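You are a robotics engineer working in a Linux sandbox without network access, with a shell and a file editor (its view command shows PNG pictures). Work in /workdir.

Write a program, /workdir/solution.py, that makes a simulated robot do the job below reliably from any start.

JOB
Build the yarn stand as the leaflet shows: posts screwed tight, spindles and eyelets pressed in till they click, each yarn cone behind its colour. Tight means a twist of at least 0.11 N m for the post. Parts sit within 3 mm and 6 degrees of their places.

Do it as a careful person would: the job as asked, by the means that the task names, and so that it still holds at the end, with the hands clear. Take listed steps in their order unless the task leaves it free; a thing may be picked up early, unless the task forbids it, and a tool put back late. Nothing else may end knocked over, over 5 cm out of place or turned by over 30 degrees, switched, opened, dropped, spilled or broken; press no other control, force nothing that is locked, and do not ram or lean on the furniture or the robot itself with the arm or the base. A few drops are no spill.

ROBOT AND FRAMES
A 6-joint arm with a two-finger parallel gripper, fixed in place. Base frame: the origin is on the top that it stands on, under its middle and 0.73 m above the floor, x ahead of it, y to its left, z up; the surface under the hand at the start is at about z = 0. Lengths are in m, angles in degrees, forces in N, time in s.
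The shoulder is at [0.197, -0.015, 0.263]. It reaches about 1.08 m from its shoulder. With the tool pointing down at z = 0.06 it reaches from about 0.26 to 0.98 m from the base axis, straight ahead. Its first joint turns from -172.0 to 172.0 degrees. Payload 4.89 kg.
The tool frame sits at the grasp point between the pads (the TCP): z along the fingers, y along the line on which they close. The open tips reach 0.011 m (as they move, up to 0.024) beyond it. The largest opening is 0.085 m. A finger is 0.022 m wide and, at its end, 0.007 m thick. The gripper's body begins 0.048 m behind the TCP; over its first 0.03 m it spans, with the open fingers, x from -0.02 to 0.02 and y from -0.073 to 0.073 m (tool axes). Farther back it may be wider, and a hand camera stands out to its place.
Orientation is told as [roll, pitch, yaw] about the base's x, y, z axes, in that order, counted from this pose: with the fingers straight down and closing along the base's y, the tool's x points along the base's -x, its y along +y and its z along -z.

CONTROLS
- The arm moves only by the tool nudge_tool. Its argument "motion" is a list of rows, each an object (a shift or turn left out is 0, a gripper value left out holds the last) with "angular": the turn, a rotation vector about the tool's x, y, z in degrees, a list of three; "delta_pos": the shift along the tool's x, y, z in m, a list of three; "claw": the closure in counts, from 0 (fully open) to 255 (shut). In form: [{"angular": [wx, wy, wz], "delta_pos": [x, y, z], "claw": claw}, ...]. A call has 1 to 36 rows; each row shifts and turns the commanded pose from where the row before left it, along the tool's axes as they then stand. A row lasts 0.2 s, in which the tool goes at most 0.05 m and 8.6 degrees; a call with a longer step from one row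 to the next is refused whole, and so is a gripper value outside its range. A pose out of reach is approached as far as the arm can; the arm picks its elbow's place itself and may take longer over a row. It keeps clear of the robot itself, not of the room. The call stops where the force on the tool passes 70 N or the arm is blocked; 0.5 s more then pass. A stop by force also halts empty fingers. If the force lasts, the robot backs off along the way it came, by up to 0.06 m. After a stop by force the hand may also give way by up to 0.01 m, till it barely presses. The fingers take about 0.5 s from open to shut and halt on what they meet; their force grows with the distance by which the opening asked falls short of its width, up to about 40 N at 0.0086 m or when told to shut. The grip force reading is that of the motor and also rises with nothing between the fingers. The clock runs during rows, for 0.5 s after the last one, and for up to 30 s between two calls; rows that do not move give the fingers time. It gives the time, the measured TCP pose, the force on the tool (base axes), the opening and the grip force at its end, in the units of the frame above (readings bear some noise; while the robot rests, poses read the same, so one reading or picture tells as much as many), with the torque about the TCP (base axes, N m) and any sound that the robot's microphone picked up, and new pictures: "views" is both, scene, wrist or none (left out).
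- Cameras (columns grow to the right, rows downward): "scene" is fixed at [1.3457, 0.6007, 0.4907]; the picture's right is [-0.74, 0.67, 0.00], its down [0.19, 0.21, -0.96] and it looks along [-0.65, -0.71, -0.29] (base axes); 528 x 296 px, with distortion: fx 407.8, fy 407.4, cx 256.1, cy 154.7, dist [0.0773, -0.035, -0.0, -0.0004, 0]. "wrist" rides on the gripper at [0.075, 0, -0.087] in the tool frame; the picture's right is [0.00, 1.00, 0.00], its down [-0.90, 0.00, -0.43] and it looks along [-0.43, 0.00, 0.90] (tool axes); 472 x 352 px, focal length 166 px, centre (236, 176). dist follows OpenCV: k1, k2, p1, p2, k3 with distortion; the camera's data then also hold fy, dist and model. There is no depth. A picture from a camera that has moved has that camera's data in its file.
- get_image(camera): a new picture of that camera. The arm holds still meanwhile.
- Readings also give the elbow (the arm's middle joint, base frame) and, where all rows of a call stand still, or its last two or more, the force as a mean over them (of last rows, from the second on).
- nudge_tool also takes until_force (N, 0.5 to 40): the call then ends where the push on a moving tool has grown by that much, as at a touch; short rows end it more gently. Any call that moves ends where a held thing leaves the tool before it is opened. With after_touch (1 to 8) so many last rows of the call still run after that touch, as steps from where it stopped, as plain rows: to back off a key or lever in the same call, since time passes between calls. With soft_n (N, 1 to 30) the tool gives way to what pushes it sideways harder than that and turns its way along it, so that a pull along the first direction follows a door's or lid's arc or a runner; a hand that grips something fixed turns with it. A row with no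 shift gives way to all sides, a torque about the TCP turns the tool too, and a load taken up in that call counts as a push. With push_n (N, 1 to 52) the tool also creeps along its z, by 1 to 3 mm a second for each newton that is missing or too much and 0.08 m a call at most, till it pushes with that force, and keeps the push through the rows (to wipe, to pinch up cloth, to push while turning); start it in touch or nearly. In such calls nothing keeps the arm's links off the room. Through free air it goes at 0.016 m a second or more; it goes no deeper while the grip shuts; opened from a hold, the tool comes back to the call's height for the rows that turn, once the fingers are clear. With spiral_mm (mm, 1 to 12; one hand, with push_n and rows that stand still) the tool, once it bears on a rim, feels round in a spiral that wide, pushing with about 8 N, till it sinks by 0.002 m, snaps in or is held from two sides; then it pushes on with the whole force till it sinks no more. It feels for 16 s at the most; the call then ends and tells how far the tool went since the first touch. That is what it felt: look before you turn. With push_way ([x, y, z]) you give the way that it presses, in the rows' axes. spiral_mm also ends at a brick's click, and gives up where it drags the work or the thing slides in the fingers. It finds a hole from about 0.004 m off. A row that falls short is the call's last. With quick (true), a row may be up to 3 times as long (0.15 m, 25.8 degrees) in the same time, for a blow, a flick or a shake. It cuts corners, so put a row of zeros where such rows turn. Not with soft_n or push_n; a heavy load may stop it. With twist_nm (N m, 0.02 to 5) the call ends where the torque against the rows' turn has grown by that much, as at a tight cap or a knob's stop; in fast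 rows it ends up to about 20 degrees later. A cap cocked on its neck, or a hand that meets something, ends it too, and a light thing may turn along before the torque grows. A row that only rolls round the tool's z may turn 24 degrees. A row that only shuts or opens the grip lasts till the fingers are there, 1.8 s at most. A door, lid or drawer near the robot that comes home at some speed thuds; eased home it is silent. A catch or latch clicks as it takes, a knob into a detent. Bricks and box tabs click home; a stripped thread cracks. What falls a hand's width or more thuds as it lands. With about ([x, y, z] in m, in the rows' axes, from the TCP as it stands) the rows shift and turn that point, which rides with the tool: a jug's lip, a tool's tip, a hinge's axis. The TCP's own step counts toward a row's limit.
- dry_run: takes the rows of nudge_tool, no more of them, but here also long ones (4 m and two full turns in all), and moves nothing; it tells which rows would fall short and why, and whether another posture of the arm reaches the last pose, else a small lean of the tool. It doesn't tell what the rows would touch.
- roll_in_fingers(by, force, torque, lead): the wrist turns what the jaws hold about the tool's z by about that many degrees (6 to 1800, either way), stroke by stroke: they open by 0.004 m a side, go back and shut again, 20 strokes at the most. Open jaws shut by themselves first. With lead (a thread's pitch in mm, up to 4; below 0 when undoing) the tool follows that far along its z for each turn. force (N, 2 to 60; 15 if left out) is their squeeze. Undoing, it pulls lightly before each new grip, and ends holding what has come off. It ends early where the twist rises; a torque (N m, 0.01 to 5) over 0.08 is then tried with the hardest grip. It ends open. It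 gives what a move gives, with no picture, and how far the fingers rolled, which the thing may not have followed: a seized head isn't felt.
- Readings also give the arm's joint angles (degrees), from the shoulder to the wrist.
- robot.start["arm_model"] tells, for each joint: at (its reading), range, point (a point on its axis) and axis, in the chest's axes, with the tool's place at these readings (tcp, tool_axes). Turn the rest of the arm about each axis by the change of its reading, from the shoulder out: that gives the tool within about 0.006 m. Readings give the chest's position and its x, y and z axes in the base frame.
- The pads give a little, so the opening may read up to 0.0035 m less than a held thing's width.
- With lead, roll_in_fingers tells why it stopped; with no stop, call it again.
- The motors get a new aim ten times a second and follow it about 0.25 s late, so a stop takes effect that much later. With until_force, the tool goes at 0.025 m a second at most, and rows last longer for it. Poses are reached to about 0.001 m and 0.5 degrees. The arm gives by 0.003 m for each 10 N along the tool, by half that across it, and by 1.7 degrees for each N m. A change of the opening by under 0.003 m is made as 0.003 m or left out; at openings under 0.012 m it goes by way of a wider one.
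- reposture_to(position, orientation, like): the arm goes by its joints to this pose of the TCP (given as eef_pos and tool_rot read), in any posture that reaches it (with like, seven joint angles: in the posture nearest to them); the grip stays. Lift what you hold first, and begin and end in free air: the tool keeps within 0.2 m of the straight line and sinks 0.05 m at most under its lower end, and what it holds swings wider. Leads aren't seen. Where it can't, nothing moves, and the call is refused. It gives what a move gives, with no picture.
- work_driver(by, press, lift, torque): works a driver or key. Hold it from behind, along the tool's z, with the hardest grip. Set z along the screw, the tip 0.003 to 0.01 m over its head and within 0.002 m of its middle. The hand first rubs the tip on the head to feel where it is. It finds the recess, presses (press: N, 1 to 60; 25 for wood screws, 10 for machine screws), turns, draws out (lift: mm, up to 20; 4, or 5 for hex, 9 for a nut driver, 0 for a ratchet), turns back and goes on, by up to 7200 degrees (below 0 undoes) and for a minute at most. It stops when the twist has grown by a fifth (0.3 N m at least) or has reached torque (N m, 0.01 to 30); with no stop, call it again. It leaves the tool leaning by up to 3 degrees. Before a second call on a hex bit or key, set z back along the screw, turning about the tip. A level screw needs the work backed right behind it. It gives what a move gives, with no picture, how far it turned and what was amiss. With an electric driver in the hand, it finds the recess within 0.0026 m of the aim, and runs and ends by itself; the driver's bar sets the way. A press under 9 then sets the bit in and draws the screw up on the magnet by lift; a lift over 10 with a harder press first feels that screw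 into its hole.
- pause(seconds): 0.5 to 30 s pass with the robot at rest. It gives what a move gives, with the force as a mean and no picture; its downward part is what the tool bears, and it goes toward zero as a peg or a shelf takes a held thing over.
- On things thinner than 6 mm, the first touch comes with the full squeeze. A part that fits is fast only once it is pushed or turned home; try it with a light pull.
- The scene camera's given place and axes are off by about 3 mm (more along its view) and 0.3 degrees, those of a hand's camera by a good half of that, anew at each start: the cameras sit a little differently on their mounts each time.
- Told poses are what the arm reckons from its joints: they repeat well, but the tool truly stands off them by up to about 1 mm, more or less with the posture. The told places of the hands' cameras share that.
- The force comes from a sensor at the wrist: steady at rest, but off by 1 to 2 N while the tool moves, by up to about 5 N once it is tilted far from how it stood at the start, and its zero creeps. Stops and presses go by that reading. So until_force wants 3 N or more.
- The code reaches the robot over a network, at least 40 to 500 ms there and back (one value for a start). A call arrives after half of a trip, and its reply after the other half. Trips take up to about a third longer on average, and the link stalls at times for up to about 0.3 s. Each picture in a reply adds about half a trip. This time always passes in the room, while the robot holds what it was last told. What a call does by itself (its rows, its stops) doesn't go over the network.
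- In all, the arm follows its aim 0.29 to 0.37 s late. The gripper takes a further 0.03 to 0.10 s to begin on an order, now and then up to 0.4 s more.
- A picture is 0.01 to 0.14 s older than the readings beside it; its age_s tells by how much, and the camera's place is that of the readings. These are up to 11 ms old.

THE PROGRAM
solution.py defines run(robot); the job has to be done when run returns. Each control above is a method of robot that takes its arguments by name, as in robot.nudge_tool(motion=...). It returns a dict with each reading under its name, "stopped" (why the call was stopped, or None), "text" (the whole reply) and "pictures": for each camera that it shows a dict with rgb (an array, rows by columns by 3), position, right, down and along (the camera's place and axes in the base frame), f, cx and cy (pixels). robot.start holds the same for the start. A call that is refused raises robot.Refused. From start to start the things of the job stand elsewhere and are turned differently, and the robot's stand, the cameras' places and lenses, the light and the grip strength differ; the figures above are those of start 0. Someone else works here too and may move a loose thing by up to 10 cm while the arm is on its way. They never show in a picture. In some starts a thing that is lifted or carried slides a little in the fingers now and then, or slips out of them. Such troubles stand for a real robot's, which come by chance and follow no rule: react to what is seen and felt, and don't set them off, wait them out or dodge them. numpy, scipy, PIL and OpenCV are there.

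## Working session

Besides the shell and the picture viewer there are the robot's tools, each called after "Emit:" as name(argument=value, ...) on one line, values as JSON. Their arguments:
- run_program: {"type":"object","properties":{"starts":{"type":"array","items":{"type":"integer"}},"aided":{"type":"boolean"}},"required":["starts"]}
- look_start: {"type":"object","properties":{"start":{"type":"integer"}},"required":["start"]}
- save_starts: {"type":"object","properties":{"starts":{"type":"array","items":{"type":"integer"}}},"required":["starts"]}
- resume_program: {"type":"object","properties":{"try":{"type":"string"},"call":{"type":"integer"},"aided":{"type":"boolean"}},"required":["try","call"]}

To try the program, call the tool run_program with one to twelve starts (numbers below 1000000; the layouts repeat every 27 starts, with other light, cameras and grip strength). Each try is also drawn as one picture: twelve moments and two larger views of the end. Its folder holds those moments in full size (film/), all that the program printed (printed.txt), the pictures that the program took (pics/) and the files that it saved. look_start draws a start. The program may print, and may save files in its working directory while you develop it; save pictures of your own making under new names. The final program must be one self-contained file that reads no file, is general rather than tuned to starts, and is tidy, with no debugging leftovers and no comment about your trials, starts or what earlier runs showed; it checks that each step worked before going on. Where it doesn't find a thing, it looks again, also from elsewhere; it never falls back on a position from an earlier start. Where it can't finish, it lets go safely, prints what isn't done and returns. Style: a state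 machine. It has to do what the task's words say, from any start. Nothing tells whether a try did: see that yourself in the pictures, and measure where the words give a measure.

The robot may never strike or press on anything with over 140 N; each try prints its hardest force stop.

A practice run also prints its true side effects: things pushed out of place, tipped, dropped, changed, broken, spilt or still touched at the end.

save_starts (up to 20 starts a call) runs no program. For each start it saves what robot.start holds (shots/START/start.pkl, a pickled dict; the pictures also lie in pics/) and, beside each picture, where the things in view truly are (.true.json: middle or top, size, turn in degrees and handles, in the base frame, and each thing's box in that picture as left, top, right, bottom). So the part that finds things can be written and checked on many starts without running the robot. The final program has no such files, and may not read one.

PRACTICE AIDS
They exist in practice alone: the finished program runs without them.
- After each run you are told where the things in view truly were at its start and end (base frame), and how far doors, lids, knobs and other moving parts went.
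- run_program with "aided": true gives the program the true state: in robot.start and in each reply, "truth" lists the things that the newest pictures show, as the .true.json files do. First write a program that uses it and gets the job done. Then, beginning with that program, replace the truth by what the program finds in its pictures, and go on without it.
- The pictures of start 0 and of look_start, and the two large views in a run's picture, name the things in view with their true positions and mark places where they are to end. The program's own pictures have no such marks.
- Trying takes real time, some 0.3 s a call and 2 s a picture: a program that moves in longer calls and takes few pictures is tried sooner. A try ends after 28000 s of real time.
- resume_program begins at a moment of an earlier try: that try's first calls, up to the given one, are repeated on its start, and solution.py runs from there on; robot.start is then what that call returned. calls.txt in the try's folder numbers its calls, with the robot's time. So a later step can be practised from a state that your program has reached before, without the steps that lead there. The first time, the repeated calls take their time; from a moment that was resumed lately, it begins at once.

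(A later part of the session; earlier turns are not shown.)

```bash
cd /workdir/dev/src; cat g_bench.py z_debug.py; cat ../build.py ../lib.py ../sub.py ../show.py ../kitframe.py
```

```text
# ---------------------------------------------------------------- what lies where

PLAUSIBLE, CERTAIN = 0.42, 0.55     # agreements
KIT = {POST: 2, SPINDLE: 4, HOLDER: 4, CONE: 4, BAR: 1, EYELET: 4}
OVERVIEWS = [(0.52, -0.15, 0.45), (0.42, -0.42, 0.45), (0.5, 0.2, 0.45), (0.7, -0.2, 0.42)]
# Viewpoints in the base's frame: x, y, z and the hand's yaw.
FIRST_TOUR = [(0.25, 0, 0.24, -90), (0, 0.02, 0.31, -90), (-0.27, -0.12, 0.27, -90), (-0.25, 0.1, 0.25, -70)]
OTHER_TOURS = [
    [(-0.3, -0.05, 0.24, -20), (-0.2, 0.22, 0.26, -120), (0.1, 0.25, 0.28, -90), (0.3, 0.1, 0.24, -30)],
    [(0.25, -0.08, 0.26, 0), (0, -0.05, 0.3, -130), (-0.4, -0.15, 0.26, -140), (-0.1, 0.4, 0.32, -90)],
]


@dataclass(eq=False)
class Thing:
    shape: object
    pose: Pose                  # relative to the base once it is built in
    colour: str = ''
    built_in: bool = False


class Bench:
    """The base and the parts, as the pictures show them."""

    def __init__(self, arm):
        self.arm, self.base, self.things = arm, None, []
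        self.labels = []
        self.fixed = ROBOT_PLATE

    def pose_of(self, thing):
        return self.base @ thing.pose if thing.built_in else thing.pose

    def loose(self, shape):
        return [t for t in self.things if t.shape is shape and not t.built_in]

    def others(self, *but):
        return [(t.shape, self.pose_of(t)) for t in self.things if t not in but]

    def obstacles(self, *but):
        solids = self.others(*but) + ([(BASE, self.base)] if self.base else [])
        return np.concatenate([self.fixed] + [pose(shape.skin) for shape, pose in solids])

    def travel(self, goal, load, opening=None, but=()):
        """Goes up, across and down to the goal. Tells whether it got there."""
        poses, last = [], self.arm.aim
        for waypoint in plan_route(last, goal, load, self.obstacles(*but)):
            if np.abs(last.step_to(waypoint)).max() > 1e-4:
                poses += between(last, waypoint) + [waypoint]
            last = waypoint
        arrived = self.arm.follow(poses[:-1] or [goal], opening)
        self.arm.ease_aim()
        return arrived

    def look_from(self, tool):
        """A picture from about that pose; the hand is empty."""
        roll = posture(tool)[1]
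        tool = tool @ Pose(R=turn(Z, np.clip(roll, -150, 150) - roll))
        self.travel(within_reach(tool), Load(FULL_OPENING), FULL_OPENING)
        return self.arm.look()

    def tour(self, viewpoints):
        heading = np.degrees(np.arctan2(self.base.R[1, 0], self.base.R[0, 0]))
        return [self.look_from(pointing(self.base(v[:3]), heading + v[3])) for v in viewpoints]

    def spot_base(self, view):
        """Searches a view for the base. Tells whether it is there."""
        others = [(t.shape, t.pose) for t in self.things if not t.built_in]
        found = [fit([view], BASE, pose, (0.01, 0.01, 0, 0, 0, 3), others)
                 for pose in find_boards([view], BASE, BASE_TOP, view.tool.p, 0.7)]
        pose, quality = max(found, key=lambda f: f[1], default=(None, 0))
        note(self.arm, 'spot base', view, BASE, pose, quality)  # DBG
        if quality > 0.48:
            self.base = pose
        return quality > 0.48

    def refit_base(self, view):
        """Follows small moves of the base. Tells whether it is about where it was."""
        pose, quality = fit([view], BASE, self.base, (0.003, 0.003, 0, 0, 0, 1), self.others())
        note(self.arm, 'base', view, BASE, pose, quality, self.base)  # DBG
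        if quality > PLAUSIBLE:
            self.base = pose
        return quality > PLAUSIBLE

    def refit_built_in(self, thing, view):
        """Measures how a part that is built in sits within its play."""
        pose, quality = fit([view], thing.shape, self.pose_of(thing), (0.001, 0.001, 0.0003, 0.2, 0.1, 0.3),
                            self.others(thing))
        note(self.arm, 'built in', view, thing.shape, pose, quality, self.pose_of(thing))  # DBG
        if quality > PLAUSIBLE:
            thing.pose = self.base.inverse() @ pose

    def survey(self):
        """Finds the base and the parts, and calibrates the camera. Tells whether the base is found."""
        for position in OVERVIEWS:
            self.arm.move(self.arm.aim.shifted(max(0.38 - self.arm.aim.p[2], 0) * Z))
            overview = self.look_from(pointing(position, 0))
            if self.spot_base(overview):
                break
        else:
            return False
        self.fixed = np.concatenate([ROBOT_PLATE, self.base(LEAFLET_ZONE)])
        views = [overview] + self.tour(FIRST_TOUR)
        self.base, quality = calibrate(self.arm.camera, views, self.base)
        if quality < CERTAIN:
            return False
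        for shape in KIT:
            self.search(shape, views)
        middle = pointing(self.base((-0.02, 0.02, 0.115)), 0)
        for roll in (120, 0, -120):
            tool = middle @ Pose(R=turn(Z, roll - posture(middle)[1]))
            while Load(FULL_OPENING).clearance(tool, self.obstacles()) < 0.03:
                tool = tool.shifted(0.03 * Z)
            views.append(self.look_from(tool))
        self.base, quality = calibrate(self.arm.camera, views, self.base)
        self.labels = [yarn_colour(views, self.base(joined(rectangle(
            (u - 0.026, LABEL_OFFSET - 0.008), (u + 0.026, LABEL_OFFSET + 0.008), 0, 0.004))[0]))
            for u in CONE_PLACES]
        print('survey', self.base.p, '%.2f' % quality, self.labels, Pose().step_to(self.arm.camera.error) * 1000)  # DBG
        return quality > CERTAIN

    def candidates(self, shape, views, centre, half):
        """Loose parts of this shape that the views show, the likeliest first."""
        if shape is BAR:
            found = [fit_resting(views, BAR, pose, self.others(*self.loose(BAR)))
                     for pose in find_boards(views, BAR, 0.018, centre, half, self.base)]
            found.sort(key=lambda f: -f[1])
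        else:
            found = find_standing(views, shape, centre, half)
        print('   found', shape.name, ' '.join('%.2f(%.3f %.3f)' % (q, *p.p[:2]) for p, q in found[:KIT[shape] + 1]))  # DBG
        return [Thing(shape, pose, self.colour(shape, pose, views)) for pose, quality in found
                if quality > PLAUSIBLE and BASE.distance(self.base.local(pose.p) * [1, 1, 0]) > 0.004]

    @staticmethod
    def colour(shape, pose, views):
        return yarn_colour(views, pose(circle(0.077 * Z, 0.0145, 12)[0])) if shape is CONE else ''

    def search(self, shape, views):
        """Forgets the loose parts of this shape and finds them afresh."""
        found = self.candidates(shape, views, self.base.p, 0.7)
        self.things = [t for t in self.things if t not in self.loose(shape)]
        self.things += found[:KIT[shape] - sum(t.shape is shape for t in self.things)]

    def refit(self, thing, view):
        """Measures a loose part in a close view. Tells whether it is about where it was."""
        pose, quality = fit_resting([view], thing.shape, thing.pose, self.others(thing))
        note(self.arm, 'refit', view, thing.shape, pose, quality, thing.pose)  # DBG
        seen = quality > (CERTAIN if thing.shape is BAR else PLAUSIBLE)
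        if seen:
            thing.pose = pose
        return seen

    def search_near(self, thing, view):
        """Looks for a part round the place where it was. Tells whether it shows there."""
        for found in self.candidates(thing.shape, [view], thing.pose.p, 0.3 if thing.shape is BAR else 0.14):
            if found.colour == thing.colour and all(np.linalg.norm(found.pose.p - t.pose.p) > 0.012
                                                    for t in self.loose(thing.shape) if t is not thing):
                thing.pose = found.pose
                return True
        return False
# DBG
# DBG
np.set_printoptions(precision=2, suppress=True, linewidth=200)  # DBG
NOTES = []  # DBG
def note(arm, label, view, shape, pose, quality, prior=None):  # DBG
    if pose is None: return print('  ', label, 'nothing')  # DBG
    d = (prior or pose).step_to(pose) * [1000, 1000, 1000, 57.3, 57.3, 57.3]  # DBG
    true = [np.array(t['centre']) for t in view.truth or [] if t['name'] == shape.name]  # DBG
    mid = pose(Z * shape.height / 2 * (1 if isinstance(shape, Round) else -1))  # DBG
    err = min(((mid - t) * 1000 for t in true), key=np.linalg.norm, default='')  # DBG
    print(f'   #{view.number} {label} {shape.name} q {quality:.2f}', d, 'err' * len(true[:1]), err)  # DBG
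    NOTES.append((view.number, label, shape.name, pose.p, pose.R, quality, view.opening, Pose().step_to(arm.camera.error), (prior or pose).p, (prior or pose).R, view.truth))  # DBG
def save_notes(job):  # DBG
    pickle.dump({'notes': NOTES, 'gains': job.arm.camera.gains}, open('notes.pkl', 'wb'))  # DBG
def debug_steps(steps):  # DBG
    return steps  # DBG
def debug_overtighten(job):  # DBG
    pass  # DBG
def debug_skip(job):  # DBG
    if job.step.attempts < ATTEMPTS: return False  # DBG
    bad = job.steps.pop(0)  # DBG
    print('   SKIPPED', bad)  # DBG
    gone = {POST: (BAR, EYELET), BAR: (EYELET,)}.get(bad.shape, ())  # DBG
    same = {SPINDLE: (HOLDER, CONE), HOLDER: (CONE,)}.get(bad.shape, ())  # DBG
    job.steps = [s for s in job.steps if s.shape not in gone and not (s.shape in same and s.place == bad.place)]  # DBG
    return True  # DBG
import builtins  # DBG
def print(*a, **k):  # DBG
    with open('log.txt', 'a') as f: builtins.print(*a, **k, file=f)  # DBG
    if str(a[0] if a else '').startswith(('The yarn', 'Stopped', '   SKIP')): builtins.print(*a)  # DBG
import glob,sys
def source(final=False):
    text=''.join(open(f).read() for f in sorted(glob.glob('/workdir/dev/src/*.py')))
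    if final: text=''.join(l for l in text.splitlines(True) if not l.rstrip().endswith('# DBG'))
    return text.rstrip()+'\n'
if __name__=='__main__':
    open('/workdir/solution.py','w').write(source('--final' in sys.argv))
import sys,pickle,time,glob
sys.path.insert(0,'/workdir/dev')
import build
open('/tmp/sol.py','w').write(build.source())
sys.path.insert(0,'/tmp')
from sol import *
from builtins import print
import builtins, sol; sol.print=lambda *a,**k: builtins.print(*a,**k) if VERBOSE else None
VERBOSE=False
from geo import grid as tile
def ld(f): return pickle.load(open(f,'rb'))
def mkview(f,cam):
    d=ld(f); return View(d['pic'],d['op'],cam)
def draw(view,items,size=440,label='',crop=True,others=()):
    ms=[EdgeMatch(view,s,p,others,1.5) for s,p in items]
    px=np.concatenate([view.project(p(m.points)) for m,(s,p) in zip(ms,items)]+[np.zeros((0,2))])
    if crop and len(px): lo=px.min(0)-6;hi=px.max(0)+6
    else: lo=np.zeros(2);hi=view.size*1.0
    s=size/max(hi-lo);c=(lo+hi)/2
    M=np.array([[s,0,size/2-s*c[0]],[0,s,size/2-s*c[1]]])
    im=cv2.warpAffine(np.clip(view.rgb*(0.6+0.4*view.free[...,None])+np.array([0,0,60])*(1-view.free[...,None]),0,255)[:,:,::-1].astype(np.uint8),M,(size,size),flags=cv2.INTER_CUBIC)
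    good=np.concatenate([(m.weights>0.5)&(abs(m.offsets)<0.8) for m in ms]+[np.zeros(0,bool)])
    for u,g in zip(px,good): cv2.circle(im,tuple(np.round((u-c)*s+size/2).astype(int)),1,(255,255,0) if g else (255,0,255),-1)
    cv2.putText(im,label,(3,14),0,0.5,(0,255,255),1)
    return im
np.set_printoptions(precision=4,suppress=True,linewidth=170)
cals=ld('/workdir/dev/cals.pkl')
def calcam(s):
    cam=Camera(); cam.gains=cals[s][0]; cam.error=Pose().stepped(cals[s][1]); return cam,Pose(cals[s][2],cals[s][3])
SH={'post':POST,'cone spindle':SPINDLE,'cone holder':HOLDER,'yarn cone':CONE,'eyelet':EYELET}
def truths(s):
    kit=ld(f'/workdir/runs/013_start{s}/kit.pkl'); out={k:[] for k in SH.values()}
    for t in kit['truth']:
        if t['name'] in SH and t['name']!='eyelet': out[SH[t['name']]].append(np.array(t['centre']))
    out[EYELET]=[kit['o']+turn(Z,kit['yaw'])@[u,0.117,0.0195] for u in (.23,.27,.31,.35)]
    return out
def sub(p,*pairs):
    p='/workdir/dev/src/'+p; s=open(p).read()
    for a,b in pairs:
        assert a in s,(p,a); s=s.replace(a,b)
    open(p,'w').write(s)
def cut(p,a,b,new):
    p='/workdir/dev/src/'+p; s=open(p).read()
    i=s.index(a); j=s.index(b,i) if b else len(s)
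    open(p,'w').write(s[:i]+new+s[j:])
# usage: show.py run number[:label] ...   draws noted fits
from lib import *
import json
SHN={s.name:s for s in (POST,SPINDLE,HOLDER,CONE,EYELET,BAR,BASE)}
def runview(run,n,notes=None):
    notes=notes or ld(run+'/notes.pkl')
    f=sorted(glob.glob(run+'/pics/*_wrist.json'))[n]; j=json.load(open(f))
    j['rgb']=cv2.imread(f.replace('.json','.png'))[:,:,::-1]
    ns=[x for x in notes['notes'] if x[0]==n]
    cam=Camera(); cam.gains=notes['gains']; cam.error=Pose().stepped((ns or notes['notes'][-1:])[0][7])
    v=View(j,ns[0][6] if ns else FULL_OPENING,cam); v.number=n; v.truth=ns[0][10] if ns else None
    return v,ns
if __name__=='__main__':
    ims=[]
    for a in sys.argv[1:]:
        if a.startswith('runs'): run=a; continue
        n,_,lab=a.partition(':'); v,ns=runview(run,int(n))
        items=[(SHN[x[2]],Pose(x[3],x[4])) for x in ns if x[1].startswith(lab.replace('full','')) ]
        ims.append(draw(v,items,size=400,label=f'{run[5:]} {a}',crop=lab!='full' and bool(items)))
    cv2.imwrite('dev/v.png',tile(ims,4))
import json,glob,numpy as np
def things(s):
    out=[]
    for f in sorted(glob.glob(f'/workdir/shots/{s}/pics/*.true.json')):
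        d=json.load(open(f)); L=[v for v in d.values() if isinstance(v,list) and v and isinstance(v[0],dict)]
        for t in (L[0] if L else []):
            if not any(t['name']==o['name'] and np.allclose(t['centre'],o['centre'],atol=.002) for o in out): out.append(t)
    return out
def frame(s):
    T=things(s); posts=[t for t in T if t['name']=='post']
    yaw=np.radians(posts[0]['yaw']+180); R=np.array([[np.cos(yaw),-np.sin(yaw)],[np.sin(yaw),np.cos(yaw)]])
    P=sorted([np.array(t['centre'][:2]) for t in posts],key=lambda p:(p@R)[0])
    o=P[-1]-R@[0.155,-0.108]
    return o,R,T
if __name__=='__main__':
  for s in range(27):
    try: o,R,T=frame(s)
    except Exception as e: print(s,'?',e); continue
    k=lambda t:tuple(((np.array(t['centre'][:2])-o)@R).round(3).tolist())
    print(s,o.round(3),round(np.degrees(np.arctan2(R[1,0],R[0,0]))),'rob',((np.array([0.06,0])-o)@R).round(2),'H',[(*k(t),t['tilt']) if t['tilt'] else k(t) for t in T if t['name']=='cone holder'],'B',[(*k(t),round((t['yaw']-np.degrees(np.arctan2(R[1,0],R[0,0]))+90)%180-90),t['tilt']) for t in T if t['name']=='guide bar'])
```

```bash
cd /workdir/dev/src; cat h_job.py
```

```text
# ---------------------------------------------------------------- the job

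ATTEMPTS = 5                # for each step
TIGHT = 0.16                # N m; safely over the 0.11 that a post needs
HARDEST_PRESS = 52
# Where to try for a hole, from its measured middle.
PROBES = [np.zeros(3)] * 2 + [turn(Z, a) @ (r * X) for r, start in ((0.0011, 0), (0.0022, 30))
                              for a in start + np.array([0, 180, 60, 240, 120, 300])]


class State(Enum):
    SURVEY = auto()
    NEXT_STEP = auto()
    FIND = auto()
    TAKE = auto()
    CARRY = auto()
    INSERT = auto()
    SCREW = auto()
    PRESS = auto()
    LOWER = auto()
    CHECK = auto()
    RETRY = auto()
    FINISH = auto()
    DONE = auto()


class Trouble(Exception):
    """A step went wrong, and has to be begun again."""


@dataclass(eq=False)
class Step:
    shape: object
    place: float                # along the base
    colour: str = ''
    attempts: int = 0

    def __str__(self):
        where = f'{self.place * 1000:+.0f} mm from the middle of the base'
        return f'{self.colour} {self.shape.name} at {where}'.strip()

    @property
    def seat(self):
        return Pose((self.place, 0, HANDLING[self.shape].seat))


class Job:
    def __init__(self, robot):
        self.arm = Arm(robot)
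        self.bench = Bench(self.arm)
        self.steps = None           # what is left to do
        self.thing = None           # the part that the first of them is about
        self.grasp = None           # how it is taken
        self.grip = None            # its pose in the tool's frame while it is held
        self.held_opening = 0
        self.spin = Pose()          # its turn about its own axis at its seat
        self.trouble = ''

    def run(self):
        state = State.SURVEY
        while state is not State.DONE:
            print(f'{self.arm.time:6.1f} {state.name}', self.step if state is State.FIND else '')  # DBG
            try:
                state = getattr(self, state.name.lower())()
            except Trouble as trouble:
                print('   TROUBLE', trouble)  # DBG
                self.trouble = str(trouble)
                state = State.RETRY
            save_notes(self)  # DBG

    @property
    def step(self):
        return self.steps[0]

    @property
    def how(self):
        return HANDLING[self.step.shape]

    # -------------------------------------------------- finding and taking a part

    def survey(self):
        if not any(self.bench.survey() and len(set(self.bench.labels)) == 4 for _ in range(3)):
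            self.trouble = 'the base and its colour labels were not found'
            return State.FINISH
        self.steps = [Step(POST, u) for u in POST_PLACES]
        self.steps += [Step(shape, u) for shape in (SPINDLE, HOLDER) for u in CONE_PLACES]
        self.steps += [Step(CONE, u, colour) for u, colour in zip(CONE_PLACES, self.bench.labels)]
        self.steps += [Step(BAR, 0)] + [Step(EYELET, u) for u in CONE_PLACES]
        self.steps = debug_steps(self.steps)  # DBG
        return State.NEXT_STEP

    def next_step(self):
        return State.FIND if self.steps else State.FINISH

    def find(self):
        """Picks a part for this step and measures it from close above."""
        bench, shape = self.bench, self.step.shape
        for tour in [None, FIRST_TOUR] + OTHER_TOURS:
            if tour:
                bench.search(shape, bench.tour(tour))
            fitting = [t for t in bench.loose(shape) if t.colour == self.step.colour]
            for thing in sorted(fitting, key=lambda t: np.linalg.norm(t.pose.p - bench.base.p)):
                if self.close_in(thing):
                    self.thing = thing
                    return State.TAKE
                bench.things.remove(thing)
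        self.step.attempts = ATTEMPTS
        raise Trouble(f'no {self.step.colour or "loose"} {shape.name} was found')

    def choose_grasp(self, thing):
        grasps = plan_grasps(thing, self.bench.obstacles(thing), self.arm.roll)
        for grasp in grasps[:12]:
            if self.arm.can_follow([grasp.pose.shifted(0.04 * grasp.part.axis), grasp.pose]):
                print('   grasp value %.4f tilt %.0f op %.3f roll %.0f span %.3f' % (grasp.value, angle(grasp.pose.axis, -Z), grasp.opening, *posture(grasp.pose)[1:]))  # DBG
                return grasp
        raise Trouble(f'the {thing.shape.name} is out of reach')

    def hover(self, thing, gap):
        """The pose on the way into the grasp with the fingertips that far over the part."""
        top = thing.shape.skin[:, 2].max()
        return self.grasp.pose.shifted((top - self.how.tips + gap) * self.grasp.part.axis)

    def close_in(self, thing):
        """Brings the open hand over a part, following it if it has moved. Tells whether it is there."""
        arm, bench = self.arm, self.bench
        gap = 0.2 if thing.shape is BAR else 0.025
        for _ in range(6):
            self.grasp = self.choose_grasp(thing)
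            goal = within_reach(self.hover(thing, gap))
            if not bench.travel(goal, Load(self.grasp.opening), self.grasp.opening):
                raise Trouble('the arm was stopped on its way')
            view, before = arm.look(), thing.pose
            if not bench.refit(thing, view):
                if not bench.search_near(thing, view):
                    view = bench.look_from(pointing(thing.pose.p + 0.2 * Z, yaw_of(goal)))
                    if not bench.search_near(thing, view):
                        return False
            elif gap < 0.1 and np.linalg.norm(thing.pose.p - before.p) < 0.006 \
                    and angle(thing.pose.axis, before.axis) < 8:
                self.follow_part(thing)
                return True
            else:
                gap = 0.025
        return False

    def follow_part(self, thing):
        """Keeps the grasp as it is, at the part's newly measured pose."""
        old = self.grasp.part
        self.grasp.part = min((thing.pose @ spin for spin in spins(thing.shape)),
                              key=lambda pose: angle(pose.R[:, 0], old.R[:, 0]))
        thing.pose = self.grasp.part

    def take(self):
        arm, bench, thing, how = self.arm, self.bench, self.thing, self.how
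        arm.move(self.hover(thing, 0.008))
        if arm.feel(self.grasp.pose.p - arm.aim.p, 7):
            if np.linalg.norm(arm.pose.p - self.grasp.pose.p) > (0.006 if how.shallow else 0.003):
                bench.fixed = np.concatenate([bench.fixed, arm.pose(fingertips(arm.opening))])
                raise Trouble('the fingers met something on their way down')
            arm.move(arm.aim.shifted(0.001 * self.grasp.part.axis))
        for _ in range(2):
            if not bench.refit(thing, arm.look()):
                raise Trouble(f'the {thing.shape.name} is no longer between the fingers')
            self.follow_part(thing)
            miss = self.grasp.part.local(arm.pose.p) - self.grasp.tool.p
            print('   grasp miss', miss * 1000)  # DBG
            if np.hypot(*miss[:2]) < 0.0012:
                break
            arm.move(arm.aim.shifted(-self.grasp.part.R @ (miss * [1, 1, 0])))
        arm.grip(how.squeeze)
        arm.rest()
        print('   gripped %.4f %.1f' % (arm.opening, arm.squeeze), arm.force, arm.torque)  # DBG
        if abs(arm.opening - how.width) > 0.0042:
            raise Trouble(f'the fingers did not close on the {thing.shape.name}')
        self.grip, self.held_opening = centred(arm.pose.inverse() @ thing.pose, how.tips), arm.opening
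        arm.move(arm.aim.shifted(0.025 * unit(self.grasp.part.axis + Z)), stride=0.009)
        self.require_hold()
        return State.CARRY

    # -------------------------------------------------- bringing it to its place

    def require_hold(self):
        if self.arm.opening < self.held_opening - 0.0035:
            self.grip = None
            raise Trouble(f'the {self.thing.shape.name} slipped out of the fingers')

    def look_while_holding(self):
        """Measures the part in the fingers and the place that it goes to, in one picture."""
        self.require_hold()
        view, thing = self.arm.look(), self.thing
        pose, quality = fit_in_hand(view, thing.shape, self.grip, self.how.tips)
        note(self.arm, 'hand', view, thing.shape, pose, quality, view.tool @ self.grip)  # DBG
        if quality > 0.3:
            self.grip = view.tool.inverse() @ pose
        thing.pose = view.tool @ self.grip
        if not (self.bench.refit_base(view) or self.bench.spot_base(view)):
            raise Trouble('the base is no longer where it was')
        if thing.shape is EYELET:
            self.bench.refit_built_in(next(t for t in self.bench.things if t.shape is BAR), view)

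    def seat(self):
        """Where the part of this step belongs."""
        if self.step.shape is EYELET:
            bar = self.bench.pose_of(next(t for t in self.bench.things if t.shape is BAR))
            holes = [bar((u, 0, -0.010)) for u in CONE_PLACES]
            seat = self.bench.base @ self.step.seat
            return Pose(min(holes, key=lambda hole: np.linalg.norm(hole - seat.p)), seat.R)
        return self.bench.base @ self.step.seat

    def tool_for(self, height, offset=0):
        """The tool's pose with the held part that high over its seat."""
        return (self.seat() @ self.spin @ self.grip.inverse()).shifted(height * Z + offset)

    def height(self):
        """How high the held part is over its seat."""
        return self.arm.pose(self.grip.p)[2] - self.seat().p[2]

    def carry(self):
        arm, bench, thing = self.arm, self.bench, self.thing
        for _ in range(4):
            beside = [t for t in bench.things if t.built_in and t.shape is not BAR
                      and abs(t.pose.p[0] - self.step.place) < 0.01]
            self.spin = plan_placing(self.seat(), thing.shape, self.grip, self.grasp.opening,
                                     bench.obstacles(thing, *beside), arm.roll)
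            goal = self.tool_for(max(self.how.entry + 0.03, 0.1))
            arrived = bench.travel(within_reach(goal), Load(arm.opening, thing.shape, self.grip), but=[thing])
            planned = self.tool_for(0)
            self.look_while_holding()
            if arrived and np.linalg.norm(self.tool_for(0).p - planned.p) < 0.006:
                return State.INSERT
        raise Trouble(f'the {thing.shape.name} could not be brought to its place')

    def line_up(self, offset):
        """Comes down to just over the rim, steering the part's foot by the measured pose."""
        arm, entry = self.arm, self.how.entry
        trim = np.zeros(3)
        for gap in (0.008, 0.0055, 0.0035):
            arm.move(self.tool_for(entry + gap, offset + trim), stride=0.01)
            miss = (self.seat().p + offset - arm.pose(self.grip.p)) * [1, 1, 0]
            print('   line up', miss[:2] * 1000, end='')  # DBG
            trim += np.clip(0.8 * miss, -0.001, 0.001)
        print()  # DBG

    def insert(self):
        """Sets the part into its hole or onto its pin, trying round about if it lands on the rim."""
        arm, how = self.arm, self.how
        arm.sounds.clear()
        for offset in PROBES:
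            for _ in range(3):
                arm.move(self.tool_for(how.entry + 0.012), stride=0.02)
                before = self.tool_for(0)
                self.look_while_holding()
                if np.linalg.norm(self.tool_for(0).p - before.p) < 0.003:
                    break
            self.line_up(offset)
            for force in (4, 7):
                if self.height() > how.inside:
                    arm.feel(-(self.height() - how.inside + 0.007) * Z, force, stride=0.0015)
                    self.require_hold()
                    print('   probe', offset[:2] * 1000, 'height %.1f' % (self.height() * 1000), 'miss', (self.seat().p - arm.pose(self.grip.p))[:2] * 1000, arm.force)  # DBG
            if self.height() < how.inside:
                return {POST: State.SCREW, SPINDLE: State.PRESS, EYELET: State.PRESS}.get(
                    self.step.shape, State.LOWER)
            arm.move(arm.aim.shifted(0.006 * Z), stride=0.003)
        raise Trouble(f'the {self.thing.shape.name} does not go in')

    # -------------------------------------------------- fastening it

    def turn_post(self, degrees, rate, **options):
        """Turns the held post clockwise about its own axis, by rate degrees a row."""
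        arm, count = self.arm, int(degrees / rate) + 1
        axis = Pose(arm.aim(self.grip.p) if rate < 8.6 else arm.aim.p)
        about = -Z if rate < 8.6 else arm.aim.axis
        poses = [axis @ Pose(R=turn(about, degrees * i / count)) @ axis.inverse() @ arm.aim
                 for i in range(1, count + 1)]
        before = arm.roll
        if arm.follow(poses, **options) and 'push_n' in options:
            arm.aim = arm.aim.shifted((arm.pose.p[2] - arm.aim.p[2] - GIVE * options['push_n']) * Z)
        print('   turned %.0f' % (arm.roll - before), 'z %.1f' % (self.height() * 1000), arm.force, arm.torque, (arm.stopped or '')[:40])  # DBG
        return arm.roll - before

    def regrip_post(self, foot):
        """Opens, turns the hand back as far as it goes, and takes the post again."""
        arm, how = self.arm, self.how
        arm.grip(how.width + 0.012)
        self.grip = Pose((0, 0, how.tips + tip_reach(how.width)), DOWN)
        centre = pointing(foot + self.grip.p[2] * Z, yaw_of(arm.aim))
        poses = between(arm.aim, centre)
        back = ROLL_LIMIT - 3 + posture(centre)[1]
        count = int(back / 23) + 1
        poses += [centre @ Pose(R=turn(Z, -back * i / count)) for i in range(1, count + 1)]
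        arm.follow(poses)
        arm.grip(how.squeeze)
        arm.rest()
        self.require_hold()

    def screw(self):
        """Turns the post in, fast at first and slowly towards the end, till it resists enough."""
        arm, seat = self.arm, self.seat()
        foot = arm.pose(self.grip.p)
        foot[2] = seat.p[2] + 0.0037
        turned = 0
        while turned < 2400:
            if ROLL_LIMIT - arm.roll < 60:
                self.regrip_post(foot - min(turned / 360 * 0.001, 0.0037) * Z)
            room = ROLL_LIMIT - 3 - arm.roll
            rate = 8 if turned == 0 else 22 if turned + 60 < 1280 else 6
            turned += self.turn_post(min(room, 35 * rate, 1280 - turned if rate == 22 else room), rate,
                                     push_n=4, twist_nm=0.1 if rate < 7 else 0.14)
            self.require_hold()
            if arm.stopped and self.tighten(foot - min(turned / 360 * 0.001, 0.0037) * Z):
                print('   total turn %.0f' % turned)  # DBG
                debug_overtighten(self)  # DBG
                return State.CHECK
        raise Trouble('the post does not get tight')

    def tighten(self, foot):
        """Turns on in small steps, reading the twist at rest. Tells whether the post is tight."""
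        arm, twists = self.arm, []
        if ROLL_LIMIT - arm.roll < 45:
            self.regrip_post(foot)
        for _ in range(20):
            self.turn_post(2, 2.5)
            twists.append(arm.torque[2])
            if len(twists) >= 3 and (np.median(twists[-3:]) > TIGHT or min(twists[-2:]) > 1.3 * TIGHT):
                return True
            if len(twists) >= 6 and max(twists[-3:]) < 0.06:
                break
        return False

    def push_home(self):
        """Pushes down harder and harder till something clicks, then eases off. Tells whether it did."""
        arm = self.arm
        start, rest = arm.aim, arm.force[2]
        for depth in np.arange(0.004, 0.028, 0.0025):
            if arm.sounds or arm.force[2] - rest > HARDEST_PRESS - 6:
                break
            arm.move(start.shifted(-depth * Z), stride=0.002)
            print('   press %.1f' % (depth * 1000), 'z %.1f' % ((arm.pose.p[2] - start.p[2]) * 1000), arm.force, arm.sounds)  # DBG
        arm.move(arm.aim.shifted(max(arm.force[2] - rest - 2, 0) * GIVE * Z), stride=0.004)
        return bool(arm.sounds)

    def press(self):
        """Presses the part in till it clicks: first as it is held, then with the shut fingertips."""
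        arm, thing = self.arm, self.thing
        if self.push_home():
            return State.CHECK
        self.let_go()
        top = self.seat()((0, 0, thing.shape.height))
        arm.grip(0)
        arm.move(Pose(top + 0.015 * Z - tip_reach(0) * arm.aim.axis, arm.aim.R))
        arm.feel(-0.02 * Z, 5, stride=0.002)
        clicked = self.push_home()
        arm.move(arm.aim.shifted(0.03 * Z))
        if not clicked:
            self.step.attempts = ATTEMPTS
            raise Trouble(f'the {thing.shape.name} did not click')
        return State.CHECK

    def lower(self):
        """Slides the part down its spindle or tenons till it sits."""
        arm = self.arm
        for force in (6, 9, 12, 12):
            if self.height() > 0.012:
                arm.feel(-(self.height() - 0.004) * Z, force)
            if self.height() <= 0.012:
                arm.feel(-(self.height() + 0.003) * Z, force, stride=0.002)
            self.require_hold()
            print('   lowered', 'height %.1f' % (self.height() * 1000), arm.force, arm.torque)  # DBG
            if self.height() < 0.002:
                break
        return State.CHECK

    # -------------------------------------------------- checking, and what to do about trouble

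    def let_go(self):
        """Opens the fingers and draws them up, clear of the part."""
        arm, thing = self.arm, self.thing
        thing.pose, self.grip = arm.pose @ self.grip, None
        arm.grip(self.grasp.opening)
        arm.move(arm.aim.shifted((thing.shape.skin[:, 2].max() - self.how.tips + 0.025) * Z), stride=0.015)

    def check(self):
        """Lets go, and sees whether the part sits where it belongs."""
        bench, thing = self.bench, self.thing
        if self.grip is not None:
            self.let_go()
        view = self.arm.look()
        bench.refit_base(view)
        seat = self.seat() @ self.spin
        pose, quality = fit([view], thing.shape, seat, (0.001, 0.001, 0.003, 1, 1, 0.3), bench.others(thing))
        note(self.arm, 'check', view, thing.shape, pose, quality, seat)  # DBG
        if quality < 0.3 or np.linalg.norm(pose.p - seat.p) > 0.004:
            print('   CHECK FAILED')  # DBG
        thing.pose, thing.built_in = bench.base.inverse() @ seat, True
        self.steps.pop(0)
        return State.NEXT_STEP

    def put_back(self):
        """Sets the held part down where it was taken from."""
        arm, thing = self.arm, self.thing
        tool = self.grasp.part @ self.grip.inverse()
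        arm.move(arm.aim.shifted(max(self.how.entry + 0.012 - self.height(), 0) * Z), stride=0.01)
        self.bench.travel(tool.shifted(0.025 * Z), Load(arm.opening, thing.shape, self.grip), but=[thing])
        arm.feel(-0.028 * Z, 5, stride=0.002)
        self.let_go()

    def retry(self):
        arm = self.arm
        if self.grip is not None:
            self.put_back()
        else:
            arm.grip(self.grasp.opening if self.grasp else FULL_OPENING)
            arm.move(within_reach(arm.aim.shifted(0.07 * Z)), stride=0.02)
        self.step.attempts += 1
        if debug_skip(self): return State.NEXT_STEP  # DBG
        return State.FIND if self.step.attempts < ATTEMPTS else State.FINISH

    def finish(self):
        """Moves the hand clear and tells how far the job got."""
        arm = self.arm
        arm.move(within_reach(arm.aim.shifted(max(0.34 - arm.aim.p[2], 0) * Z)))
        if self.steps == []:
            print('The yarn stand is built.')
        else:
            print(f'Stopped, because {self.trouble}. Not done:')
            for step in self.steps or ['everything']:
                print(f'  {step}')
        return State.DONE


def run(robot):
    Job(robot).run()
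```

```bash
cd /workdir; ls runs; for d in runs/015_*; do echo "== $d"; grep -n -B6 -A3 "slipped out" $d/log.txt | cut -c1-170 | head -60; done | head -190
```

```text
002_start1
004_start0
005_start0
006_start0
007_start0
008_start0
009_start0
010_start0
011_start0
012_start0
013_start1
013_start17
013_start18
013_start20
013_start4
013_start5
013_start6
013_start9
014_start1
014_start17
014_start6
014_start9
015_start0
015_start11
015_start12
015_start13
015_start17
015_start20
015_start25
015_start3
015_start4
015_start5
015_start7
015_start9
== runs/015_start0
372-   #61 refit yarn cone q 0.80 [-0.06 -0.05 -0.32  0.    0.    0.  ] err [ 1.3  -0.46 -0.22]
373-   grasp miss [ 0.19 -0.51 -0.03]
374-   gripped 0.0425 23.3 [-0.23  0.28  0.41] [-0.04 -0.01 -0.01]
375- 499.8 CARRY 
376-   placing value 0.0236
377-   ! 502.2 thud stopped in row 9: the held thing left the tool; the commanded pose is now the measured one
378:   TROUBLE the yarn cone slipped out of the fingers
379- 502.2 RETRY 
380- 504.8 FIND red yarn cone at +35 mm from the middle of the base
381-   grasp value 0.0220 tilt 0 op 0.060 roll -12 span 0.670
--
575-   #97 refit eyelet q 0.70 [-0.04  0.15  0.04  0.    0.    0.  ] err [-120.68   -0.25   -0.26]
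576-   grasp miss [-0.22 -0.05  0.46]
577-   gripped 0.0205 39.9 [0.   0.3  0.69] [-0.1   0.01 -0.01]
578- 736.6 CARRY 
579-   placing value 0.0079
580-   ! 739.2 None stopped in row 9: the held thing left the tool; the commanded pose is now the measured one
581:   TROUBLE the eyelet slipped out of the fingers
582- 739.2 RETRY 
583- 741.9 FIND eyelet at +105 mm from the middle of the base
584-   grasp value 0.0225 tilt 0 op 0.042 roll -27 span 0.623
--
1063-   #173 refit eyelet q 0.64 [-0.43 -0.07 -0.02 -0.   -0.   -0.  ] err [-81.83  -0.98   2.7 ]
1064-   grasp miss [ 0.3   0.17 -0.39]
1065-   gripped 0.0200 39.7 [-0.18  0.59  2.55] [-0.01 -0.01 -0.03]
1066-1302.0 CARRY 
1067-   placing value 0.0078
1068-   ! 1302.9 None stopped in row 2: the held thing left the tool; the commanded pose is now the measured one
1069:   TROUBLE the eyelet slipped out of the fingers
1070-1302.9 RETRY 
1071-1305.5 FIND eyelet at +35 mm from the middle of the base
1072-   grasp value 0.0227 tilt 0 op 0.042 roll -26 span 0.662
== runs/015_start11
== runs/015_start12
255-   #52 refit cone holder q 0.66 [-0.01  0.    0.14  0.2   0.58 -0.  ] err [ 0.94 -1.39 -1.97]
256-   grasp miss [-0.33  0.21 -0.51]
257-   gripped 0.0239 51.3 [ 0.06 -0.67 -0.03] [ 0.09  0.04 -0.01]
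258- 432.2 CARRY 
259-   placing value 0.0223
260-   ! 434.4 thud stopped in row 8: the held thing left the tool; the commanded pose is now the measured one
261:   TROUBLE the cone holder slipped out of the fingers
262- 434.4 RETRY 
263- 437.0 FIND cone holder at -35 mm from the middle of the base
264-   grasp value 0.0239 tilt 15 op 0.043 roll -12 span 0.496
== runs/015_start13
== runs/015_start17
== runs/015_start20
294-   #54 refit yarn cone q 0.68 [-0.46  1.43 -0.05  0.    0.    0.  ] err [-0.13 -1.18 -0.23]
295- 472.0 TAKE 
296-   #55 refit yarn cone q 0.75 [ 0.72  0.3  -0.06  0.    0.    0.  ] err [ 0.44 -0.65 -0.28]
297-   grasp miss [-0.47 -0.76 -0.1 ]
298-   gripped 0.0424 30.3 [-0.41 -0.09  2.43] [ 0.08 -0.03  0.05]
299-   ! 480.1 None stopped in row 3: the held thing left the tool; the commanded pose is now the measured one
300:   TROUBLE the yarn cone slipped out of the fingers
301- 480.1 RETRY 
302- 482.7 FIND white yarn cone at +105 mm from the middle of the base
303-   grasp value 0.0191 tilt 14 op 0.060 roll -55 span 0.789
--
330-   #62 refit yarn cone q 0.82 [ 0.24  0.12 -0.2   0.    0.    0.  ] err [ 0.2  -1.35 -0.44]
331-   grasp miss [ 0.07 -0.78  0.08]
332-   gripped 0.0424 31.0 [-0.4   0.09  0.35] [ 0.02 -0.09  0.04]
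333- 522.5 CARRY 
334-   placing value 0.0237
335-   ! 524.1 thud stopped in row 5: the held thing left the tool; the commanded pose is now the measured one
336:   TROUBLE the yarn cone slipped out of the fingers
337- 524.1 RETRY 
338- 526.9 FIND red yarn cone at +35 mm from the middle of the base
339-   grasp value 0.0223 tilt 0 op 0.060 roll -10 span 0.716
--
364-   #68 refit yarn cone q 0.85 [-0.14  1.24 -0.15  0.    0.    0.  ] err [-0.06 -1.16 -0.14]
365- 559.8 TAKE 
366-   #69 refit yarn cone q 0.84 [-0.22 -0.16 -0.24  0.    0.    0.  ] err [-0.25 -1.35 -0.38]
367-   grasp miss [ 0.54 -0.14 -0.17]
368-   gripped 0.0420 31.1 [0.45 0.04 0.72] [0.   0.06 0.04]
369-   ! 567.6 None stopped in row 3: the held thing left the tool; the commanded pose is now the measured one
370:   TROUBLE the yarn cone slipped out of the fingers
371- 567.6 RETRY 
372- 570.2 FIND black yarn cone at -35 mm from the middle of the base
373-   grasp value 0.0232 tilt 0 op 0.060 roll -46 span 0.757
== runs/015_start25
== runs/015_start3
== runs/015_start4
== runs/015_start5
278-   #57 refit cone holder q 0.69 [-0.18 -0.2   0.92 -0.    0.    0.  ] err [ 1.02 -0.24 -1.13]
279-   grasp miss [-0.16  1.09 -1.02]
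280-   gripped 0.0240 46.0 [ 0.36 -0.7   0.11] [ 0.07  0.02 -0.01]
281- 440.7 CARRY 
282-   placing value 0.0126
283-   ! 444.5 thud stopped in row 15: the held thing left the tool; the commanded pose is now the measured one
284:   TROUBLE the cone holder slipped out of the fingers
285- 444.5 RETRY 
286- 447.0 FIND cone holder at -105 mm from the middle of the base
287-   grasp value 0.0240 tilt 0 op 0.043 roll -78 span 0.432
== runs/015_start7
1140-   in hand kept 0.69 slid 0.70 [-0.11  0.03  0.    0.    0.3  -0.  ]
1141-   #197 hand eyelet q 0.69 [-0.02 -0.   -0.    0.    0.01 -0.  ] err [-379.29 -118.59  184.45]
1142-   #197 base base q 0.50 [-0.14  0.13 -0.   -0.    0.   -0.01]  
1143-   #197 built in guide bar q 0.29 [-0.09  1.42  0.02  0.   -0.01  0.08] err [-0.41  1.82 -0.08]
1144-   ! 1678.9 thud stopped in row 1: the held thing left the tool; the commanded pose is now the measured one
1145-   line up [-1.85  1.64]   line up [ 0.55 -1.16]   line up [ 0.05 -0.06]
1146:   TROUBLE the eyelet slipped out of the fingers
1147-1684.3 RETRY 
1148-1687.3 FIND eyelet at -35 mm from the middle of the base
1149-   grasp value 0.0225 tilt 0 op 0.042 roll 138 span 0.499
== runs/015_start9
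```

```bash
cd /workdir; for d in runs/015_* runs/014_*; do echo "== $d"; f=$d/log.txt; [ -f $f ] || f=$d/printed.txt; awk '/^survey/{s=1} s' $f | grep -E "found|spot base" | cut -c1-120 | head -4; done; ls runs/015_start3; cat runs/015_start3/calls.txt | head -5
```

```text
== runs/015_start0
   found eyelet 0.76(0.805 -0.211) 0.74(0.845 -0.211) 0.74(0.765 -0.211) 0.66(0.885 -0.211) 0.40(0.875 -0.186)
   found eyelet 0.75(0.806 -0.211) 0.75(0.846 -0.210) 0.43(0.876 -0.206) 0.36(0.833 -0.185) 0.25(0.802 -0.236)
   found eyelet 0.78(0.846 -0.211) 0.74(0.885 -0.210) 0.72(0.806 -0.211) 0.36(0.884 -0.185) 0.16(0.651 -0.321)
   found eyelet 0.76(0.805 -0.210) 0.71(0.846 -0.210) 0.62(0.886 -0.210) 0.42(0.880 -0.185) 0.16(0.797 -0.235)
== runs/015_start11
   found yarn cone 0.78(0.953 -0.354) 0.27(0.804 -0.301) 0.24(0.902 -0.223) 0.20(0.783 -0.456) 0.19(0.847 -0.226)
== runs/015_start12
   found cone holder 0.85(0.209 -0.417) 0.70(0.327 -0.461)
== runs/015_start13
== runs/015_start17
== runs/015_start20
== runs/015_start25
   found cone holder 0.81(0.215 -0.348)
== runs/015_start3
== runs/015_start4
   found eyelet 0.80(0.837 -0.569) 0.73(0.865 -0.597) 0.68(0.809 -0.540) 0.47(0.778 -0.503)
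   found eyelet 0.83(0.838 -0.569) 0.79(0.781 -0.512) 0.77(0.809 -0.540)
== runs/015_start5
   found cone holder 
   found cone holder 
   found cone holder 0.64(0.420 -0.398) 0.37(0.778 -0.342) 0.36(0.603 -0.331) 0.35(0.674 -0.331) 0.23(0.736 -0.320)
   found eyelet 0.80(0.946 -0.210) 0.73(0.906 -0.209) 0.68(0.986 -0.210) 0.35(0.865 -0.214) 0.35(0.948 -0.185)
== runs/015_start7
   found eyelet 0.79(0.856 -0.160) 0.77(0.816 -0.160) 0.72(0.895 -0.160) 0.65(0.935 -0.160) 0.35(0.864 -0.135)
   found eyelet 0.78(0.936 -0.160) 0.74(0.897 -0.159) 0.39(0.819 -0.165) 0.38(0.943 -0.135) 0.34(0.912 -0.135)
   found eyelet 0.41(0.669 -0.386) 0.12(0.689 -0.407)
   found eyelet 0.54(0.669 -0.386) 0.26(0.474 -0.209) 0.19(0.681 -0.408)
== runs/015_start9
   found cone holder 0.17(0.096 -0.250)
   found cone holder 0.62(0.101 -0.247)
   found cone holder 
   found cone holder 0.61(0.101 -0.247)
== runs/014_start1
   found spindle 0.87(0.335 -0.242) 0.78(0.335 -0.172) 0.72(0.396 -0.172) 0.39(0.521 -0.221) 0.21(0.510 -0.236)
   found spindle 0.86(0.335 -0.242) 0.82(0.335 -0.172) 0.64(0.396 -0.172) 0.40(0.526 -0.219) 0.37(0.536 -0.234)
   found yarn cone 0.56(0.966 -0.242) 0.55(0.966 -0.342) 0.54(0.880 -0.342) 0.49(0.881 -0.243) 0.17(0.921 -0.204)
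   found yarn cone 0.55(0.966 -0.242) 0.55(0.965 -0.343) 0.53(0.880 -0.342) 0.18(0.923 -0.211) 0.14(0.827 -0.346)
== runs/014_start17
   found yarn cone 0.62(0.782 0.371) 0.61(0.793 0.239) 0.52(0.854 0.300) 0.49(0.722 0.311) 0.24(0.733 0.388)
   found yarn cone 0.61(0.793 0.239) 0.59(0.782 0.371) 0.49(0.722 0.311) 0.49(0.853 0.300) 0.21(0.728 0.387)
   found yarn cone 0.61(0.793 0.239) 0.60(0.782 0.371) 0.54(0.854 0.299) 0.48(0.722 0.311) 0.21(0.774 0.317)
   found yarn cone 0.63(0.782 0.371) 0.61(0.793 0.239) 0.50(0.854 0.300) 0.49(0.722 0.311) 0.28(0.736 0.390)
== runs/014_start6
   found yarn cone 0.63(0.915 -0.291) 0.55(0.829 -0.292) 0.53(0.829 -0.393) 0.46(0.915 -0.393) 0.22(0.875 -0.359)
   found yarn cone 0.63(0.915 -0.291) 0.53(0.829 -0.292) 0.51(0.829 -0.393) 0.50(0.915 -0.393)
   found yarn cone 0.64(0.915 -0.291) 0.56(0.829 -0.292) 0.54(0.915 -0.393) 0.53(0.829 -0.392) 0.14(0.775 -0.335)
   found yarn cone 0.63(0.915 -0.291) 0.54(0.915 -0.393) 0.53(0.829 -0.292) 0.53(0.829 -0.393) 0.17(0.776 -0.335)
== runs/014_start9
   found yarn cone 0.66(0.780 -0.342) 0.52(0.865 -0.241) 0.49(0.865 -0.343) 0.38(0.778 -0.242) 0.17(0.817 -0.207)
   found yarn cone 0.63(0.780 -0.342) 0.53(0.865 -0.241) 0.51(0.865 -0.343) 0.44(0.779 -0.241) 0.17(0.821 -0.274)
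   found yarn cone 0.64(0.779 -0.342) 0.52(0.864 -0.242) 0.47(0.864 -0.343) 0.44(0.779 -0.241) 0.16(0.817 -0.208)
   found yarn cone 0.66(0.779 -0.342) 0.55(0.864 -0.241) 0.50(0.865 -0.342) 0.47(0.779 -0.241) 0.18(0.818 -0.209)
calls.txt
film
film.png
log.txt
notes.pkl
pics
printed.txt
solution.py
1 1.1 s nudge_tool
2 3.1 s nudge_tool
3 3.4 s get_image
4 7.9 s nudge_tool
5 8.1 s get_image
```

View /workdir/runs/015_start3/pics/001_wrist.png

```text
The path /workdir/runs/015_start3/pics/001_wrist.png does not exist. Please provide a valid path.
```

```bash
cd /workdir; ls runs/015_start3/pics | head -8; python - <<'E'
import cv2,glob,numpy as np
fs=sorted(glob.glob('/workdir/runs/015_start3/pics/*_wrist.png'))[1:7]
ims=[cv2.imread(f) for f in fs]
cv2.imwrite('/workdir/dev/v.png',np.vstack([np.hstack(ims[:3]),np.hstack(ims[3:6])]))
E
```

```text
000_scene.json
000_scene.png
000_wrist.json
000_wrist.png
003_wrist.json
003_wrist.png
006_wrist.json
006_wrist.png
```

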